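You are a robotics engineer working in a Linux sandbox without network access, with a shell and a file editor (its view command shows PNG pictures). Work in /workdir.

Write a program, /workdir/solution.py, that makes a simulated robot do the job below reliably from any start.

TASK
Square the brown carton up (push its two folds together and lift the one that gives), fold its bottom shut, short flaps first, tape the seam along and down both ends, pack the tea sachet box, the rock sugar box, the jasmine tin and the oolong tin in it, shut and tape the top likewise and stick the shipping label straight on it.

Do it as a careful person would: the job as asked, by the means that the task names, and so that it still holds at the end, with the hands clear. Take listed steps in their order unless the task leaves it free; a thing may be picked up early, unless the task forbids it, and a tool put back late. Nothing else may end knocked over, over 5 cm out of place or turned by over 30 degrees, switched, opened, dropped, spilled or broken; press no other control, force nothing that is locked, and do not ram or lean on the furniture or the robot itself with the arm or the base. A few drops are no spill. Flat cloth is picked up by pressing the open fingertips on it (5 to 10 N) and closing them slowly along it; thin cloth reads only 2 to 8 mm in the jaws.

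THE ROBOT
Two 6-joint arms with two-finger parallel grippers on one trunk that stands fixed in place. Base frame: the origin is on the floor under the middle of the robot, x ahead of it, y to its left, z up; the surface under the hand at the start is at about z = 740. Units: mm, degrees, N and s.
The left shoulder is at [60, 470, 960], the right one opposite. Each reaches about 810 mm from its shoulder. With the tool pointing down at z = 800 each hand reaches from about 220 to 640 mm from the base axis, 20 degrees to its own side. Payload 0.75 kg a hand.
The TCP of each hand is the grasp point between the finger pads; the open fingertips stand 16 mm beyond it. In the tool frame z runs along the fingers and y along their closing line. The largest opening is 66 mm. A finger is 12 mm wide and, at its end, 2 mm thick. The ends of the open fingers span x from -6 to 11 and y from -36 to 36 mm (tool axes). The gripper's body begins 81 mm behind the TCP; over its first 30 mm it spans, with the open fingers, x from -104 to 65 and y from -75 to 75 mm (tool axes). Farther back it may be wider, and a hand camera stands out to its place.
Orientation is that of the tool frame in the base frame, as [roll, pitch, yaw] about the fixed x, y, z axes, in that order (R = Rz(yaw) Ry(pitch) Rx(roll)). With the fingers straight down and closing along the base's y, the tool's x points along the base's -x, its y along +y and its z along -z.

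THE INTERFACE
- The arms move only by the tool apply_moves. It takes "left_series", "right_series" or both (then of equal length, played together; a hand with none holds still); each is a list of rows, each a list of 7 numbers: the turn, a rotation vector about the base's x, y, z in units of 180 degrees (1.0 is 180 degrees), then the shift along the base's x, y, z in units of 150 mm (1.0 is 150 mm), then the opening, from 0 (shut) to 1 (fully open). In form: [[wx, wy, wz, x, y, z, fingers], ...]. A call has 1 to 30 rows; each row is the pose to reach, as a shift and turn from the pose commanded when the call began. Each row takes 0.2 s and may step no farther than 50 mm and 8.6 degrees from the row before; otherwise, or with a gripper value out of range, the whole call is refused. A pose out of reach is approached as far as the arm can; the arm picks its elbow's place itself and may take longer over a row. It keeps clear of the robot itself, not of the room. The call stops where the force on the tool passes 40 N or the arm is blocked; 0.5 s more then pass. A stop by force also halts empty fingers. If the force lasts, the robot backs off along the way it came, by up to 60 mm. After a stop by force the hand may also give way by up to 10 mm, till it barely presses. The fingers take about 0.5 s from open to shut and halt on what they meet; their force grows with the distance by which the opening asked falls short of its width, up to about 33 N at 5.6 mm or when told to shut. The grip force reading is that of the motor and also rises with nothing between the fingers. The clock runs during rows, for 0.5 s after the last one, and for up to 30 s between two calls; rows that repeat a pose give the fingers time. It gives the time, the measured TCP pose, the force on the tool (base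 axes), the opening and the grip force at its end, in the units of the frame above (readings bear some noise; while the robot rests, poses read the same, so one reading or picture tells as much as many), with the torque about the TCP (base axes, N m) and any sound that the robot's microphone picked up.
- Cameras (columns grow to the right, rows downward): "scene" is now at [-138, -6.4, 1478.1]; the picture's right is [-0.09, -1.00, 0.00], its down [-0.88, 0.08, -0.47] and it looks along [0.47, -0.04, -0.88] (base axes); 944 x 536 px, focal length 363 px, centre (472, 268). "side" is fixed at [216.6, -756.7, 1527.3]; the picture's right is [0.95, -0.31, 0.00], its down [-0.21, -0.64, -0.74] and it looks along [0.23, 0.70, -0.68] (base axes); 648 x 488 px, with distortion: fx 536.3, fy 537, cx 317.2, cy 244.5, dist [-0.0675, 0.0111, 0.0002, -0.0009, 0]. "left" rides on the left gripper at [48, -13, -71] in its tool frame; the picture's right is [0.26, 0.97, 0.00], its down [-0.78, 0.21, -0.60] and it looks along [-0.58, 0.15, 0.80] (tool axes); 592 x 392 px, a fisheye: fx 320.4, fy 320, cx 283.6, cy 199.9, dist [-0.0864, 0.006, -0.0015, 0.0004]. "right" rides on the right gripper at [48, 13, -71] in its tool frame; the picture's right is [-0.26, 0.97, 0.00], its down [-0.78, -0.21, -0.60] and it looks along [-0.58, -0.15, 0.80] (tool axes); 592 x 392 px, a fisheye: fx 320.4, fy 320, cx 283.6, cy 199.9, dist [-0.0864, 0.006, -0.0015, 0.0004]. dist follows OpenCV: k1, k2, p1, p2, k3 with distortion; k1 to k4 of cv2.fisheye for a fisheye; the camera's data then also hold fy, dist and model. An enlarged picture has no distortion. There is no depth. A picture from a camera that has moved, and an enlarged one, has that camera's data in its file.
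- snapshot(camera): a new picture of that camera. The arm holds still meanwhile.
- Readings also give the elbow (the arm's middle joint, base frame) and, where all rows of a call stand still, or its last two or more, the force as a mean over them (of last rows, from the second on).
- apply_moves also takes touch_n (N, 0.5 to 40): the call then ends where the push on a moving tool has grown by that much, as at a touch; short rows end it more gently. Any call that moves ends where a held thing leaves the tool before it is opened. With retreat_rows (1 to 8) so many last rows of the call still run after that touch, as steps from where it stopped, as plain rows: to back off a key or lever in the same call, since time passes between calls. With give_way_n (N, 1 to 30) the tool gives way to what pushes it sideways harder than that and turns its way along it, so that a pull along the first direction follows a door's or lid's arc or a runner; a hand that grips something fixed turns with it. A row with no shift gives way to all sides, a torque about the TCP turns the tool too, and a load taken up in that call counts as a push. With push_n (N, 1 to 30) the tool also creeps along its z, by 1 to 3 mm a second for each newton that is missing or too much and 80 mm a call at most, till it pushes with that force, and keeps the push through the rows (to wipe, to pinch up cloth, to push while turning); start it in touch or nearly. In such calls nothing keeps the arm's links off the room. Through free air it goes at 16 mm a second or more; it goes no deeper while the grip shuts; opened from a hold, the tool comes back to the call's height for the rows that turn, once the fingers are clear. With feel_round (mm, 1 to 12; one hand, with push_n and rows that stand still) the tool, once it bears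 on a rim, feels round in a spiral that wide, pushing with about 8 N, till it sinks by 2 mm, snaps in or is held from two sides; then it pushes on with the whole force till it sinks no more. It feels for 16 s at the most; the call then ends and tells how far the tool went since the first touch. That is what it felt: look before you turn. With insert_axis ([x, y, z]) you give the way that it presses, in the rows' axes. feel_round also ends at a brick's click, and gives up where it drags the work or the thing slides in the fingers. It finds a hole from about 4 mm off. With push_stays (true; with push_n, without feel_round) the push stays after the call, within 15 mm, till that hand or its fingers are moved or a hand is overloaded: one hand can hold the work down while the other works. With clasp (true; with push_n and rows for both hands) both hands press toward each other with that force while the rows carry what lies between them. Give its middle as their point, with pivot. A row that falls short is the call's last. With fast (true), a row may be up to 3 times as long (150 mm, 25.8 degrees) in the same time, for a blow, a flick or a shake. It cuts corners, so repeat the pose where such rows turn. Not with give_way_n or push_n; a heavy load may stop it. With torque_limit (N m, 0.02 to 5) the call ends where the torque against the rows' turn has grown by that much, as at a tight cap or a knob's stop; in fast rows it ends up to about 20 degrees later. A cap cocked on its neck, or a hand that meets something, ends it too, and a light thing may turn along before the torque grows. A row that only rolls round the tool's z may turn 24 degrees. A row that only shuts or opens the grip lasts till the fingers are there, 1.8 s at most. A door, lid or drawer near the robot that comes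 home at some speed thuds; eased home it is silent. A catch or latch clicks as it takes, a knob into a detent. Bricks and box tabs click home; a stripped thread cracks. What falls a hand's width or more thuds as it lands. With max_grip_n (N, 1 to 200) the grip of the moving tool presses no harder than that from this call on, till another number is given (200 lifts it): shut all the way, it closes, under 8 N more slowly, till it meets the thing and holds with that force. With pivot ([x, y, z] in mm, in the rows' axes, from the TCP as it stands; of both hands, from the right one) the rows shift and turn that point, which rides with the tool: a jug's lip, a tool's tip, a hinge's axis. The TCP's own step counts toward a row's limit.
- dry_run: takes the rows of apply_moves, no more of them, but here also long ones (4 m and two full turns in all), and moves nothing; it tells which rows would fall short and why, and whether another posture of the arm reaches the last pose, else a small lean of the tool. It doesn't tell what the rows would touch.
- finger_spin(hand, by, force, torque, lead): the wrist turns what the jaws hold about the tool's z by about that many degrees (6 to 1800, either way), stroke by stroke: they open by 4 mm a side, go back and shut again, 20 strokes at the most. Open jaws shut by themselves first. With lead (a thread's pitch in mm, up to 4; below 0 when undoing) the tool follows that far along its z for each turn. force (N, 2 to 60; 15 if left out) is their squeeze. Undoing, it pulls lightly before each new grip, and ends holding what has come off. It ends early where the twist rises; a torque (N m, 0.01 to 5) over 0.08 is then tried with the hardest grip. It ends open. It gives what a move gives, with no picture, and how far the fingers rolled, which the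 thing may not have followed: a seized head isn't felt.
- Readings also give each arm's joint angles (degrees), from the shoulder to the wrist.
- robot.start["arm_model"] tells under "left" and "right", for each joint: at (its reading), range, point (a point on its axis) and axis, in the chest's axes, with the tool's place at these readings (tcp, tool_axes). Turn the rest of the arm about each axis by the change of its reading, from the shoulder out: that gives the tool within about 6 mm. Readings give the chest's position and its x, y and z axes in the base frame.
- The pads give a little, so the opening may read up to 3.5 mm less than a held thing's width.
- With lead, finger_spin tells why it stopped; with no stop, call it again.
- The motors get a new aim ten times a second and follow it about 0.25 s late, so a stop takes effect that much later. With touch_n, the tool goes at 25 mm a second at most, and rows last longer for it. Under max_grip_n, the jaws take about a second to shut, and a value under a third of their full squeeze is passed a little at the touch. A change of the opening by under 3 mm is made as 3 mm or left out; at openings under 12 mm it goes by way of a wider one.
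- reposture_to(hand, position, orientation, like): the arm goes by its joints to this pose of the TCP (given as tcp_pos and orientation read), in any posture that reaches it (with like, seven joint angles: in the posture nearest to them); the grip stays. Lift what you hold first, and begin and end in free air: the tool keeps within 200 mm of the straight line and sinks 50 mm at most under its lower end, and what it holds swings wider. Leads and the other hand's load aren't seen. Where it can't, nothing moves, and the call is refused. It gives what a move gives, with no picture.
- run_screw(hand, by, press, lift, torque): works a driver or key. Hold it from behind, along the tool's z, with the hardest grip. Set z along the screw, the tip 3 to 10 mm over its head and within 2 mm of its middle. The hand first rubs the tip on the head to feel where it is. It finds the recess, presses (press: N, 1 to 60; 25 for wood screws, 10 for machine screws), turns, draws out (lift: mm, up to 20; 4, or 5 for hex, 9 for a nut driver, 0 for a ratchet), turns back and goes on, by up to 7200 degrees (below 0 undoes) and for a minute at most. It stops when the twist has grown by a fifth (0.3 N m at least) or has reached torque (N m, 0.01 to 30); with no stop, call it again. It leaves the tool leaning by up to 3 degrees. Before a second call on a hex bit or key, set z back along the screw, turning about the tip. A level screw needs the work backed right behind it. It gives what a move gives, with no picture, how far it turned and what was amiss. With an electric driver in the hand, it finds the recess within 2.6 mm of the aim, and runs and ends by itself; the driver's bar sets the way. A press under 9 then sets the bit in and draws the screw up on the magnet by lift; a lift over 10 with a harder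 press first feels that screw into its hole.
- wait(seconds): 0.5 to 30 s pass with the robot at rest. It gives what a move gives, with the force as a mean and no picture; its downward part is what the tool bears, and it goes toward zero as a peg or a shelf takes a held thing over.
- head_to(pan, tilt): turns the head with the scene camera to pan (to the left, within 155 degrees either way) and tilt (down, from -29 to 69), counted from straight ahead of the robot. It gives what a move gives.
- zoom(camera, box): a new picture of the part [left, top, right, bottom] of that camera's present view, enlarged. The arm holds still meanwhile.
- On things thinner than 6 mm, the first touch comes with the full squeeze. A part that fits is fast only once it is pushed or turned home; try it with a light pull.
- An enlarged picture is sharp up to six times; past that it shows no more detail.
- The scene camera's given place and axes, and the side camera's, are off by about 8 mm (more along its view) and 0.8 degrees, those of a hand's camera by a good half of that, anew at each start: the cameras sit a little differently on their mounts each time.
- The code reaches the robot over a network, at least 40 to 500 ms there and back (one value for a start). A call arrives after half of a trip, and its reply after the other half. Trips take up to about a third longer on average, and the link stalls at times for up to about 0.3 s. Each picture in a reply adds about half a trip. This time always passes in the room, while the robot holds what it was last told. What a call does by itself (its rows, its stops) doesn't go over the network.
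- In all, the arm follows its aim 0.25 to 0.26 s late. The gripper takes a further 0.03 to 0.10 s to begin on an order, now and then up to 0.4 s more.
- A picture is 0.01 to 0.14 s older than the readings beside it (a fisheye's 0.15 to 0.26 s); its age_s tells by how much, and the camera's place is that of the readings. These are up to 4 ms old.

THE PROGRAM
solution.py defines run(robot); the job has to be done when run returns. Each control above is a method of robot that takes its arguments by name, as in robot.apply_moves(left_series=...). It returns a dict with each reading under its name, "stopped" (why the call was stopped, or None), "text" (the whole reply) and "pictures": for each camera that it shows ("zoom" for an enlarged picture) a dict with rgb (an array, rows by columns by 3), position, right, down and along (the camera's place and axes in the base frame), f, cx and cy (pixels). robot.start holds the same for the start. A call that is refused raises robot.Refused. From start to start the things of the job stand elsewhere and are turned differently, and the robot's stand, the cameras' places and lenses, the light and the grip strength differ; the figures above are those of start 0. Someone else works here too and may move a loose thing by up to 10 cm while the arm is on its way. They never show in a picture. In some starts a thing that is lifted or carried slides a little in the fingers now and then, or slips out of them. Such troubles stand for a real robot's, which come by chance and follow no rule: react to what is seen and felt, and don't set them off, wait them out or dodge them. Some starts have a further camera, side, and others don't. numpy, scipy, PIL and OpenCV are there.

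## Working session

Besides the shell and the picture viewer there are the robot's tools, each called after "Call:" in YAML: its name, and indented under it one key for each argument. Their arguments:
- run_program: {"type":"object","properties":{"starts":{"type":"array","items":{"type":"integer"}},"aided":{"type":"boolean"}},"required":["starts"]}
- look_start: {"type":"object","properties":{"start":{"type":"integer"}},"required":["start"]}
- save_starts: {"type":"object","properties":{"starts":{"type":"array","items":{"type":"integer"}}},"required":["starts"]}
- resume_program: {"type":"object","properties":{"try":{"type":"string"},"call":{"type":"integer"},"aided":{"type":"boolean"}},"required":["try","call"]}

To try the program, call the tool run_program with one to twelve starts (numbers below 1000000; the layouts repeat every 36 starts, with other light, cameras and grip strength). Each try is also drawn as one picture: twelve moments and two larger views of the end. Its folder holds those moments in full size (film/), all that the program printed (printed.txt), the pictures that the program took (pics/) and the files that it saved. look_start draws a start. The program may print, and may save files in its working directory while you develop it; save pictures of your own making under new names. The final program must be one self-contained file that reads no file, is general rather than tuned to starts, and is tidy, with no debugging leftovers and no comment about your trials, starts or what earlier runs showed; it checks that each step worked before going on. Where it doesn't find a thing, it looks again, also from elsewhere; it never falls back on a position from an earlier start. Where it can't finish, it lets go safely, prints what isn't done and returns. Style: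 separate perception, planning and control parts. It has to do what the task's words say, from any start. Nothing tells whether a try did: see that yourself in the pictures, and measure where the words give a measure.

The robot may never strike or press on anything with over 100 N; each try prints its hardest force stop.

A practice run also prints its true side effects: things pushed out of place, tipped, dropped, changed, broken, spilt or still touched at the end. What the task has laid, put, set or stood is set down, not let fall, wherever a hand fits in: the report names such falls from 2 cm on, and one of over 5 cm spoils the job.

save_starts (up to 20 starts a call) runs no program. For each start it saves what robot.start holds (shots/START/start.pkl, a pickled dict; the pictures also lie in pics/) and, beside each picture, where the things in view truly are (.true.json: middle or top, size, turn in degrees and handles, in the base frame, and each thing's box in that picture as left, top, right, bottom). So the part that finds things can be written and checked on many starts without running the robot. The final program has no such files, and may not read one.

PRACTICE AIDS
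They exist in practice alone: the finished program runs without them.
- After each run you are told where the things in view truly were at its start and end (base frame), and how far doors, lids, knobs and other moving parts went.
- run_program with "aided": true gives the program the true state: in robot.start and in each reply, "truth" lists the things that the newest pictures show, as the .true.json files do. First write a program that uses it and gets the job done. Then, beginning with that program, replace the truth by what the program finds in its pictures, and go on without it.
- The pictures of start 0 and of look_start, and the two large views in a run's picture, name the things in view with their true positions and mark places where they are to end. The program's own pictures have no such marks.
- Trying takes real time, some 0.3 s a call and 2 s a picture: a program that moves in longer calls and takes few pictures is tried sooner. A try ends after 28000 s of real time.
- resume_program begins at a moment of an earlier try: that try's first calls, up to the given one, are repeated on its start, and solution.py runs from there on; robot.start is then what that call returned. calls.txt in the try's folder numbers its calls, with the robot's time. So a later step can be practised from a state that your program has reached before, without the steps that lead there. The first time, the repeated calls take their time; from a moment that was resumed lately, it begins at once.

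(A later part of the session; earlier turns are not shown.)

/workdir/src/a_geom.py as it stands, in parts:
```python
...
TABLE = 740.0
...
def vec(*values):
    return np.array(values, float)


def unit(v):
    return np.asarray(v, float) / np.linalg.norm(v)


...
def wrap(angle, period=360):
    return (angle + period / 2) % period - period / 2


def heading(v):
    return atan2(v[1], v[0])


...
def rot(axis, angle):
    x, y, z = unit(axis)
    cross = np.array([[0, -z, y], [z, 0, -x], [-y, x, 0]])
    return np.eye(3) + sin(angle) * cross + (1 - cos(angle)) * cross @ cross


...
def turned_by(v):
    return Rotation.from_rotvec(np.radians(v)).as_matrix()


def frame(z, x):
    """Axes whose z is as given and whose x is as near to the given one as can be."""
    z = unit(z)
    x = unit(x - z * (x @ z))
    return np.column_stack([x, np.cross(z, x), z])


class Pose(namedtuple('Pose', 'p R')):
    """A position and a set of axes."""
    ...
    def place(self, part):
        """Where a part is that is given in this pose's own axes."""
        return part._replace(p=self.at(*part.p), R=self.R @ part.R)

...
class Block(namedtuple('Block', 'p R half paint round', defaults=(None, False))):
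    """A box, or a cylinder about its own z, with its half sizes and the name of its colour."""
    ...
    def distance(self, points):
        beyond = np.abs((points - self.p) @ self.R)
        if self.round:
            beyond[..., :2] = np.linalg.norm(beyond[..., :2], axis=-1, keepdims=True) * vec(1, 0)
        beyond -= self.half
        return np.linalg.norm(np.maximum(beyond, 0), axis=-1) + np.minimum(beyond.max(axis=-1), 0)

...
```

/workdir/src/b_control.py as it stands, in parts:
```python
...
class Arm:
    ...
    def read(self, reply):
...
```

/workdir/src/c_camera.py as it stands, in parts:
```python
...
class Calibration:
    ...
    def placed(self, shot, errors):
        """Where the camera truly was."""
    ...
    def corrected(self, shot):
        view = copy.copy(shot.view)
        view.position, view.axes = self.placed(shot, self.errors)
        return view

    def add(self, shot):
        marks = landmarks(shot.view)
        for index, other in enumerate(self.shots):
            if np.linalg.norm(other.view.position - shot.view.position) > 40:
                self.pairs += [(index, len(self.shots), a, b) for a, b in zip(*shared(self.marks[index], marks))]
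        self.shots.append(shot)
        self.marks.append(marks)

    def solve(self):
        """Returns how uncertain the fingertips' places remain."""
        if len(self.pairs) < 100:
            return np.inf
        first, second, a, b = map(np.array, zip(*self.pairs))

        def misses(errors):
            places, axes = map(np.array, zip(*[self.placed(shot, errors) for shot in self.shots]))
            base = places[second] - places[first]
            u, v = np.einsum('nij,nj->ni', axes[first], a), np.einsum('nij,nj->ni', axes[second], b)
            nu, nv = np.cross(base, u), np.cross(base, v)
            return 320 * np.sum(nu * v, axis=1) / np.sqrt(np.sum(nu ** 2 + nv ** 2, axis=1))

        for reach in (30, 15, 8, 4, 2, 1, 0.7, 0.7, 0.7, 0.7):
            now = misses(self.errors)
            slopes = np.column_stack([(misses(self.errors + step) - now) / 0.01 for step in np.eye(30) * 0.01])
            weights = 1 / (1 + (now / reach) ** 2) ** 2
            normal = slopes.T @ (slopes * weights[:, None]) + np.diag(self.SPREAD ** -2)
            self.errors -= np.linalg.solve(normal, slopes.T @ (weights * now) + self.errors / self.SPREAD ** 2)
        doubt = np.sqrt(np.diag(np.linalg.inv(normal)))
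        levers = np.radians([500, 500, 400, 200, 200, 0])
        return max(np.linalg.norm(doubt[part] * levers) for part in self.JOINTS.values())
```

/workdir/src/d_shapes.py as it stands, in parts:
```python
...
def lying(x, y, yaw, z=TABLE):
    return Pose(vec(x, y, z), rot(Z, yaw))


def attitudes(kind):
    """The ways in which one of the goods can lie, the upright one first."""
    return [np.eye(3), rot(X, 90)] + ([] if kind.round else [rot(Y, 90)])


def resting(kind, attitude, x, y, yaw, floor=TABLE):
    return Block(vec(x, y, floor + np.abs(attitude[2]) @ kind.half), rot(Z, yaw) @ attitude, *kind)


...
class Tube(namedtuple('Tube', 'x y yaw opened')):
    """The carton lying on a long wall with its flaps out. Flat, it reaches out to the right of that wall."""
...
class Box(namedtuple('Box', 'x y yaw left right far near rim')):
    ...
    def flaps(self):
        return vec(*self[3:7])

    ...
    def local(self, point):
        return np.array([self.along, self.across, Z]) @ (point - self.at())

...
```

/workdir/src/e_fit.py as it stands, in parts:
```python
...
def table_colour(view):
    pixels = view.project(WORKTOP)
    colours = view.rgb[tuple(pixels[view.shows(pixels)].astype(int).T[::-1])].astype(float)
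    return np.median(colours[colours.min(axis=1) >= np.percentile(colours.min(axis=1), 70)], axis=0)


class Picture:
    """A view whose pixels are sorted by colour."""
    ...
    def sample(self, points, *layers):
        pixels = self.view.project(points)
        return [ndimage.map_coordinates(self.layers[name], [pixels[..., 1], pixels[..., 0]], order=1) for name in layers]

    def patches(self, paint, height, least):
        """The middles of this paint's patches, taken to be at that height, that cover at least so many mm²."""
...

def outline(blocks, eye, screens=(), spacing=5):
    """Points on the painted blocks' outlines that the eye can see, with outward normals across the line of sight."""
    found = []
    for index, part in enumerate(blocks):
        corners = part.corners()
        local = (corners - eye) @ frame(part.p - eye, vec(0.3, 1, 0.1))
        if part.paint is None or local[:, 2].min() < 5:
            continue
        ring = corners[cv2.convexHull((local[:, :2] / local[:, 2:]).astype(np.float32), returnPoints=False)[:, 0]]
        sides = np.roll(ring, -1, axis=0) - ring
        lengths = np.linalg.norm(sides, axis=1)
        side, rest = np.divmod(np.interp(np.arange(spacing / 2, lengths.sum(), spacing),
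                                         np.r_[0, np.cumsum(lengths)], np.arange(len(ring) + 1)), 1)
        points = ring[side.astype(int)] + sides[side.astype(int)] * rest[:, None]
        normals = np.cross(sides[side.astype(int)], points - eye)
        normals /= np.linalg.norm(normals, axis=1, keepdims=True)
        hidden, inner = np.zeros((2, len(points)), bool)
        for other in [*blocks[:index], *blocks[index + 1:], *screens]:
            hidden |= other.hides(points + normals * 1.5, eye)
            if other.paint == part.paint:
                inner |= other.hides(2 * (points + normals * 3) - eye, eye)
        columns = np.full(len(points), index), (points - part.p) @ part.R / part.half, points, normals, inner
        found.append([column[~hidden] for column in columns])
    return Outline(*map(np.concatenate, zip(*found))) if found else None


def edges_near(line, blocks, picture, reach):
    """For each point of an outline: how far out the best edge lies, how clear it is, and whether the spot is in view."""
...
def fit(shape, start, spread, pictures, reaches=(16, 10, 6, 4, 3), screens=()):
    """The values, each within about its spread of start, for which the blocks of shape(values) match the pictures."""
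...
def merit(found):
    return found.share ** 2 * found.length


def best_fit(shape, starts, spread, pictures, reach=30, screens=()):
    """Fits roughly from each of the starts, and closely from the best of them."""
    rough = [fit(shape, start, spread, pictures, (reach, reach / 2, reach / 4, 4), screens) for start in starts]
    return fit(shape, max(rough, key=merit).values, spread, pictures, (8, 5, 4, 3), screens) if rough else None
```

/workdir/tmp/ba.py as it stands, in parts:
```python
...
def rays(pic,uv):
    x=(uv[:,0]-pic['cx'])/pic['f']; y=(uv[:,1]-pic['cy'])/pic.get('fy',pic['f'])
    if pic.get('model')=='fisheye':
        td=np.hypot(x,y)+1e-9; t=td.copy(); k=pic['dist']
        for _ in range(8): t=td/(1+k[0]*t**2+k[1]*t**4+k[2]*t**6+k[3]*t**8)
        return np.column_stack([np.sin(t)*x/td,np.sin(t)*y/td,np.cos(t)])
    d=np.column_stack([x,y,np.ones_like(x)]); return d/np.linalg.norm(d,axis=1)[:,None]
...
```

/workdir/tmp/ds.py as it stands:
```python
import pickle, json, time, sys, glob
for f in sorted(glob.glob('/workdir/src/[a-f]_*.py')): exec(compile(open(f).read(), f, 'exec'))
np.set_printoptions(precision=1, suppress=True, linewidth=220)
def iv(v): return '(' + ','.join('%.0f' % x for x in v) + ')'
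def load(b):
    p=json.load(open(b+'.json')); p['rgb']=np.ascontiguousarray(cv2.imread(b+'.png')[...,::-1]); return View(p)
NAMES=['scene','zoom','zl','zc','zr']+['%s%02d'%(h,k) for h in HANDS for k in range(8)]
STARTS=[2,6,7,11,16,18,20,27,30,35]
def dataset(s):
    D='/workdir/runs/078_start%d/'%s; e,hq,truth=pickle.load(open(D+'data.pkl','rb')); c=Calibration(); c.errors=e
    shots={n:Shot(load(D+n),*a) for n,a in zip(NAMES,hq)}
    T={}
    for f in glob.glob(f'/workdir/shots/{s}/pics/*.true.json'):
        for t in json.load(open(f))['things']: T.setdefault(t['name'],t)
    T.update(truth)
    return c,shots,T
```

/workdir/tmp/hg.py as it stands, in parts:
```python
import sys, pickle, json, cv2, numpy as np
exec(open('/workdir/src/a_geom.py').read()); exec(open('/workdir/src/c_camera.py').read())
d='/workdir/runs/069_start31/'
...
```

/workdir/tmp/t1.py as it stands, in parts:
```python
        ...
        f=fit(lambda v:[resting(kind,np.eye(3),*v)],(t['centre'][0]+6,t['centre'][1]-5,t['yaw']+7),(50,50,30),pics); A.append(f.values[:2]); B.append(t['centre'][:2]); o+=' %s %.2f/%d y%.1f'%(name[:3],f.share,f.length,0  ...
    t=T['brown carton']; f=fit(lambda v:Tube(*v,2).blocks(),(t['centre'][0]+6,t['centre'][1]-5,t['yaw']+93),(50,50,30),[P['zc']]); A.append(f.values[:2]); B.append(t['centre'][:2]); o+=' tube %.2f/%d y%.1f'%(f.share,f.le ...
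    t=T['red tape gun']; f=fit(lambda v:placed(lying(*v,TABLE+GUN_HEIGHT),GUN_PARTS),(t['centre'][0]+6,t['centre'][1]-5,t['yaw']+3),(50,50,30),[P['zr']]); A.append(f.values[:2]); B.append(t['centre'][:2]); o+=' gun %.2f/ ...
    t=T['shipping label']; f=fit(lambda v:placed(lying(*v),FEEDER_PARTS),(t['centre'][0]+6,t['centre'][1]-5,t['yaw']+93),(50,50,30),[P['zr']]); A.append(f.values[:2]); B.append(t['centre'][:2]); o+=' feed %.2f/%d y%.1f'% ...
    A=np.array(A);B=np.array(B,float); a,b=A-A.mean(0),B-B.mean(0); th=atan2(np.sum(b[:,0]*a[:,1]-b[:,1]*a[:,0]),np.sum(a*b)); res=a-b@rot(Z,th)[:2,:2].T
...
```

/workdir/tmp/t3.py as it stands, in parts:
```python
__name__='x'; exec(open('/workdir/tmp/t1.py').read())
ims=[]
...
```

```bash
cd /workdir && python3 - <<'EOF'
p='/workdir/src/c_camera.py'; s=open(p).read()
a=s.index("    def solve(self):")
s=s[:a]+'''    def rays(self, errors, first, second, a, b):
        """For each pair: where its first camera was, the way from there to its second one, and the two rays."""
        places, axes = map(np.array, zip(*[self.placed(shot, errors) for shot in self.shots]))
        return (places[first], places[second] - places[first],
                np.einsum('nij,nj->ni', axes[first], a), np.einsum('nij,nj->ni', axes[second], b))

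    def cloud(self):
        """The places of the landmarks that were seen from well apart."""
        start, base, u, v = self.rays(self.errors, *map(np.array, zip(*self.pairs)))
        normal = np.cross(u, v)
        square = np.sum(normal ** 2, axis=1) + 1e-9
        points = start + u * (np.sum(np.cross(base, v) * normal, axis=1) / square)[:, None]
        return points[(square > 0.04) & (np.sum(base * normal, axis=1) ** 2 < 9 * square)]

    def solve(self):
        """Returns how uncertain the fingertips' places remain."""
        if len(self.pairs) < 100:
            return np.inf
        pairs = [np.array(column) for column in zip(*self.pairs)]

        def misses(errors):
            _, base, u, v = self.rays(errors, *pairs)
            nu, nv = np.cross(base, u), np.cross(base, v)
            return 320 * np.sum(nu * v, axis=1) / np.sqrt(np.sum(nu ** 2 + nv ** 2, axis=1))
'''+s[s.index("\n        for reach in (30, 15"):]
open(p,'w').write(s)
EOF
cat > src/e_gind.py <<'EOF'


# ======================================================================================
# Perception: finding the things
# ======================================================================================

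FREE = 60, 60, 40  # the spread of a position and a heading that are hardly known


def sound(found, length):
    return found is not None and found.share > 0.45 and found.length > length


def find_table(picture):
    """The outline of the table's top."""
    x, y = np.mgrid[200:900:10, -1000:800:10]
    white = picture.sample(np.stack([x, y, np.full(x.shape, TABLE)], axis=-1), 'white')[0] > 0.5
    labels = ndimage.label(ndimage.binary_opening(white, iterations=2))[0]
    top = labels == np.bincount(labels[labels > 0]).argmax()
    return cv2.convexHull(np.column_stack([x[top], y[top]]).astype(np.float32))


def find_leaflet(cloud):
    """The leaflet and the room behind it, from the landmarks that lie in one steep plane."""
    points = cloud[(np.abs(cloud - vec(700, 0, 900)) < vec(250, 600, 110)).all(axis=1)]
    if len(points) < 40:
        return None
    chance, face = np.random.default_rng(0), points[:0]
    for a, b, c in chance.choice(points, (200, 3)):
        normal = unit(np.cross(b - a, c - a) + 1e-9)
        near = points[np.abs((points - a) @ normal) < 5]
        face = near if len(near) > len(face) and abs(normal[0]) > 0.6 else face
    if len(face) < 30:
        return None
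    middle = face.mean(axis=0)
    normal = np.linalg.svd(face - middle, full_matrices=False)[2][2]
    R = frame(-normal * np.sign(normal[0]), Z)
    sides = np.percentile((face - middle) @ R[:, 1], (1, 99))
    middle += R[:, 1] * sides.mean() + R[:, 0] * (TABLE + 133 - middle[2]) / R[2, 0] - R[:, 2] * 60
    return Block(middle, R, vec(145, max(430 - np.ptp(sides) / 2, 215), 60))


def find_good(kind, pictures, spots, floor, screens, guess=None):
    """One of the goods, near its guessed place or else at one of the spots; floor(point) is what it may rest on."""
    def tried(attitude, spot, yaws):
        def shape(values):
            return [resting(kind, attitude, *values)]
        starts = [(*spot[:2], yaw, floor(spot)) for yaw in yaws]
        found = best_fit(shape, starts, (*FREE, 1), pictures, 20, screens)
        return found, shape(found.values)[0]

    if guess is not None:
        ahead = guess.R[:, np.abs(guess.R[2, :2]).argmin()]
        found, good = tried(rot(Z, -heading(ahead)) @ guess.R, guess.p, [heading(ahead)])
        if sound(found, 120) and found.share > 0.6:
            return good
    options = []
    for spot in spots:
        for rank, attitude in enumerate(attitudes(kind)):
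            found, good = tried(attitude, spot, [0] if kind.round and not rank else range(0, 180, 30))
            options += [(merit(found) * (0.8 if rank else 1), good)] * sound(found, 70)
    return max(options, key=lambda option: option[0])[1] if options else None


def find_pose(parts, height, pictures, starts, length):
    """The pose of a thing of these parts that lies at this height."""
    found = best_fit(lambda values: placed(lying(*values, height), parts), starts, FREE, pictures)
    return lying(*found.values, height) if sound(found, length) else None


def around(spots, part, step=30):
    """Starts for a fit, with any heading, that put this part's middle at one of the spots."""
    return [(*(spot - rot(Z, yaw) @ part.p)[:2], yaw) for spot in spots for yaw in range(0, 360, step)]


def find_tube(pictures, starts, loose=0.1):
    """The lying carton; loose is how uncertain its opening is."""
    found = best_fit(lambda values: Tube(*values).blocks(), starts, (*FREE, loose), pictures, 40)
    return Tube(*found.values) if sound(found, 400) else None


def flap_evidence(box, side, pictures, screens):
    """How well the outline of one flap, seen alone, matches the pictures."""
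    blocks = [part if k == 4 + side else part._replace(half=part.half) for k, part in enumerate(box.blocks())]
    total = 0
    for picture in pictures:
        line = outline(blocks, picture.view.position, screens, only=4 + side)
        if line is not None and len(line.part):
            _, clear, in_view = edges_near(line, blocks, picture, 4)
            total += np.sum((clear - 0.45) * in_view * (line.own[:, 0] > -0.8))
    return total


def find_box(pictures, guess, loose, spots=(), screens=()):
    """The standing carton, near the guess or at one of the spots; loose is how uncertain each flap is."""
    def shape(values):
        return Box(*values, guess.rim).blocks()

    def flaps_sought(box):
        for side in np.flatnonzero(loose > 12):
            angles = np.arange(-2, 2.01, 7 / loose[side]) * loose[side] + guess.flaps[side]
            options = [box._replace(**{box._fields[3 + side]: angle}) for angle in angles if -100 < angle < 125]
            box = max(options, key=lambda option: flap_evidence(option, side, pictures, screens)
                      - ((option.flaps[side] - guess.flaps[side]) / loose[side]) ** 2)
        return box

    loose = np.broadcast_to(vec(*np.atleast_1d(loose)), 4)
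    starts = [guess[:-1]] + [(*spot[:2], guess.yaw + turn, *guess.flaps) for spot in spots for turn in range(-60, 91, 30)]
    found = best_fit(shape, starts, (*FREE, *np.minimum(loose, 12)), pictures, 30, screens)
    if loose.max() > 12:
        box = flaps_sought(Box(*found.values, guess.rim))
        found = fit(shape, box[:-1], (*FREE, *np.minimum(loose, 8)), pictures, (12, 8, 5, 4, 3), screens)
    return Box(*found.values, guess.rim) if sound(found, 350) else None


def find_gun_in_hand(pictures, tool, guess, screens):
    """The gun's pose in the axes of the tool that holds it."""
    def held(values):
        return Pose(turned_by(values[3:]) @ guess.p + values[:3], turned_by(values[3:]) @ guess.R)

    found = fit(lambda values: placed(tool.place(held(values)), GUN_PARTS), np.zeros(6), (8, 1, 8, 6, 9, 2),
                pictures, (24, 16, 10, 6, 4, 3), screens)
    return held(found.values) if sound(found, 200) else None
EOF
mv src/e_gind.py src/e_seek.py
python3 - <<'EOF'
p='/workdir/src/e_fit.py'; s=open(p).read()
s=s.replace("def outline(blocks, eye, screens=(), spacing=5):","def outline(blocks, eye, screens=(), only=None, spacing=5):")
s=s.replace("if part.paint is None or local[:, 2].min() < 5:","if part.paint is None or only not in (None, index) or local[:, 2].min() < 5:")
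open(p,'w').write(s)
p='/workdir/src/e_seek.py'; s=open(p).read()
s=s.replace('''    blocks = [part if k == 4 + side else part._replace(half=part.half) for k, part in enumerate(box.blocks())]
    total = 0
''','''    blocks, total = box.blocks(), 0
''').replace("the outline of one flap, seen alone, matches","the outline of one flap matches")
open(p,'w').write(s)
EOF
cat > tmp/t4.py <<'EOF'
__name__='x'; exec(open('/workdir/tmp/t1.py').read())
for s in STARTS:
    c,shots,T=dataset(s); W=table_colour(c.corrected(shots['scene'])); P={n:Picture(c.corrected(shots[n]),W) for n in NAMES[:5]}; t0=time.time()
    S=P['scene']; tab=find_table(S); pics=[P['zl'],P['zc'],P['zr']]
    def spots(paint,h,least): return [p for p in S.patches(paint,h,least) if cv2.pointPolygonTest(tab,tuple(p[:2].astype(np.float32)),True)>-20]
    o='%2d tab y %.0f..%.0f'%(s,tab[:,0,1].min(),tab[:,0,1].max())
    def err(p,yaw,t,per): return '%s%.0f'%(iv(p[:2]-t['centre'][:2]),wrap(yaw-t['yaw'],per))
    gun=find_pose(GUN_PARTS,769,pics,around(spots('orange',780,2500)[:2],GUN_PARTS[0]),250); o+=' gun'+err(gun.p,heading(gun.R[:,0]),T['red tape gun'],360)
    fe=find_pose(FEEDER_PARTS,740,pics,around(spots('dark',790,3000)[:3],FEEDER_PARTS[0]),400); o+=' fe'+err(fe.p,heading(fe.R[:,0])-90,T['shipping label'],360)
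    tb=find_tube(pics,[(*v,2) for v in around(spots('card',745,20000)[:1],Pose(vec(0,-75,0),None))]); o+=' tube'+err(vec(*tb[:2]),tb.yaw-90,T['brown carton'],360)
    for n,k in GOODS.items():
        sp=[p for p in spots(k.paint,765,500) if min(b.distance(p) for b in placed(gun,GUN_PARTS))>25][:3]
        g=find_good(k,pics,sp,lambda p:740,()); o+=' %s%d'%(n[:3],len(sp))+(err(g.p,heading(g.R[:,0]),T[n],1 if k.round else 180)+('' if g.R[2,2]>.9 else 'TIP') if g else 'NONE')
    t1=time.time()
    for x in shots.values(): c.add(x)
    L=find_leaflet(c.cloud()); foot=L.p+L.R[:,2]*60; foot=foot-L.R[:,0]*133/L.R[2,0]
    print(o,'t%.1f'%(t1-t0),'\n      leaf foot',iv(foot),'lean %.0f yaw %.0f half %.0f'%(np.degrees(np.arcsin(L.R[2,2])),heading(-L.R[:,2]),L.half[1]),[T['leaflet'][k] for k in ('centre','yaw')] if 'leaflet' in T else '')
EOF
OMP_NUM_THREADS=1 python3 tmp/t4.py
```

```text
Traceback (most recent call last):
  File "/workdir/tmp/t4.py", line 13, in <module>
    g=find_good(k,pics,sp,lambda p:740,()); o+=' %s%d'%(n[:3],len(sp))+(err(g.p,heading(g.R[:,0]),T[n],1 if k.round else 180)+('' if g.R[2,2]>.9 else 'TIP') if g else 'NONE')
  File "/workdir/src/e_seek.py", line 61, in find_good
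    options += [(merit(found) * (0.8 if rank else 1), good)] * sound(found, 70)
               ~~~~~~~~~~~~~~~~~~~~~~~~~~~~~~~~~~~~~~~~~~~~~~^~~~~~~~~~~~~~~~~~
TypeError: can't multiply sequence by non-int of type 'numpy.bool'
```

```bash
cd /workdir && wc -l src/* exp/lib*.py
```

```text
  190 src/a_geom.py
  264 src/b_control.py
  155 src/c_camera.py
  110 src/d_shapes.py
  145 src/e_fit.py
  122 src/e_seek.py
  113 src/f_room.py
  171 src/xlib.py
   77 src/z_dev.py
  107 exp/lib1.py
   88 exp/lib2.py
   62 exp/lib3.py
 1604 total
```

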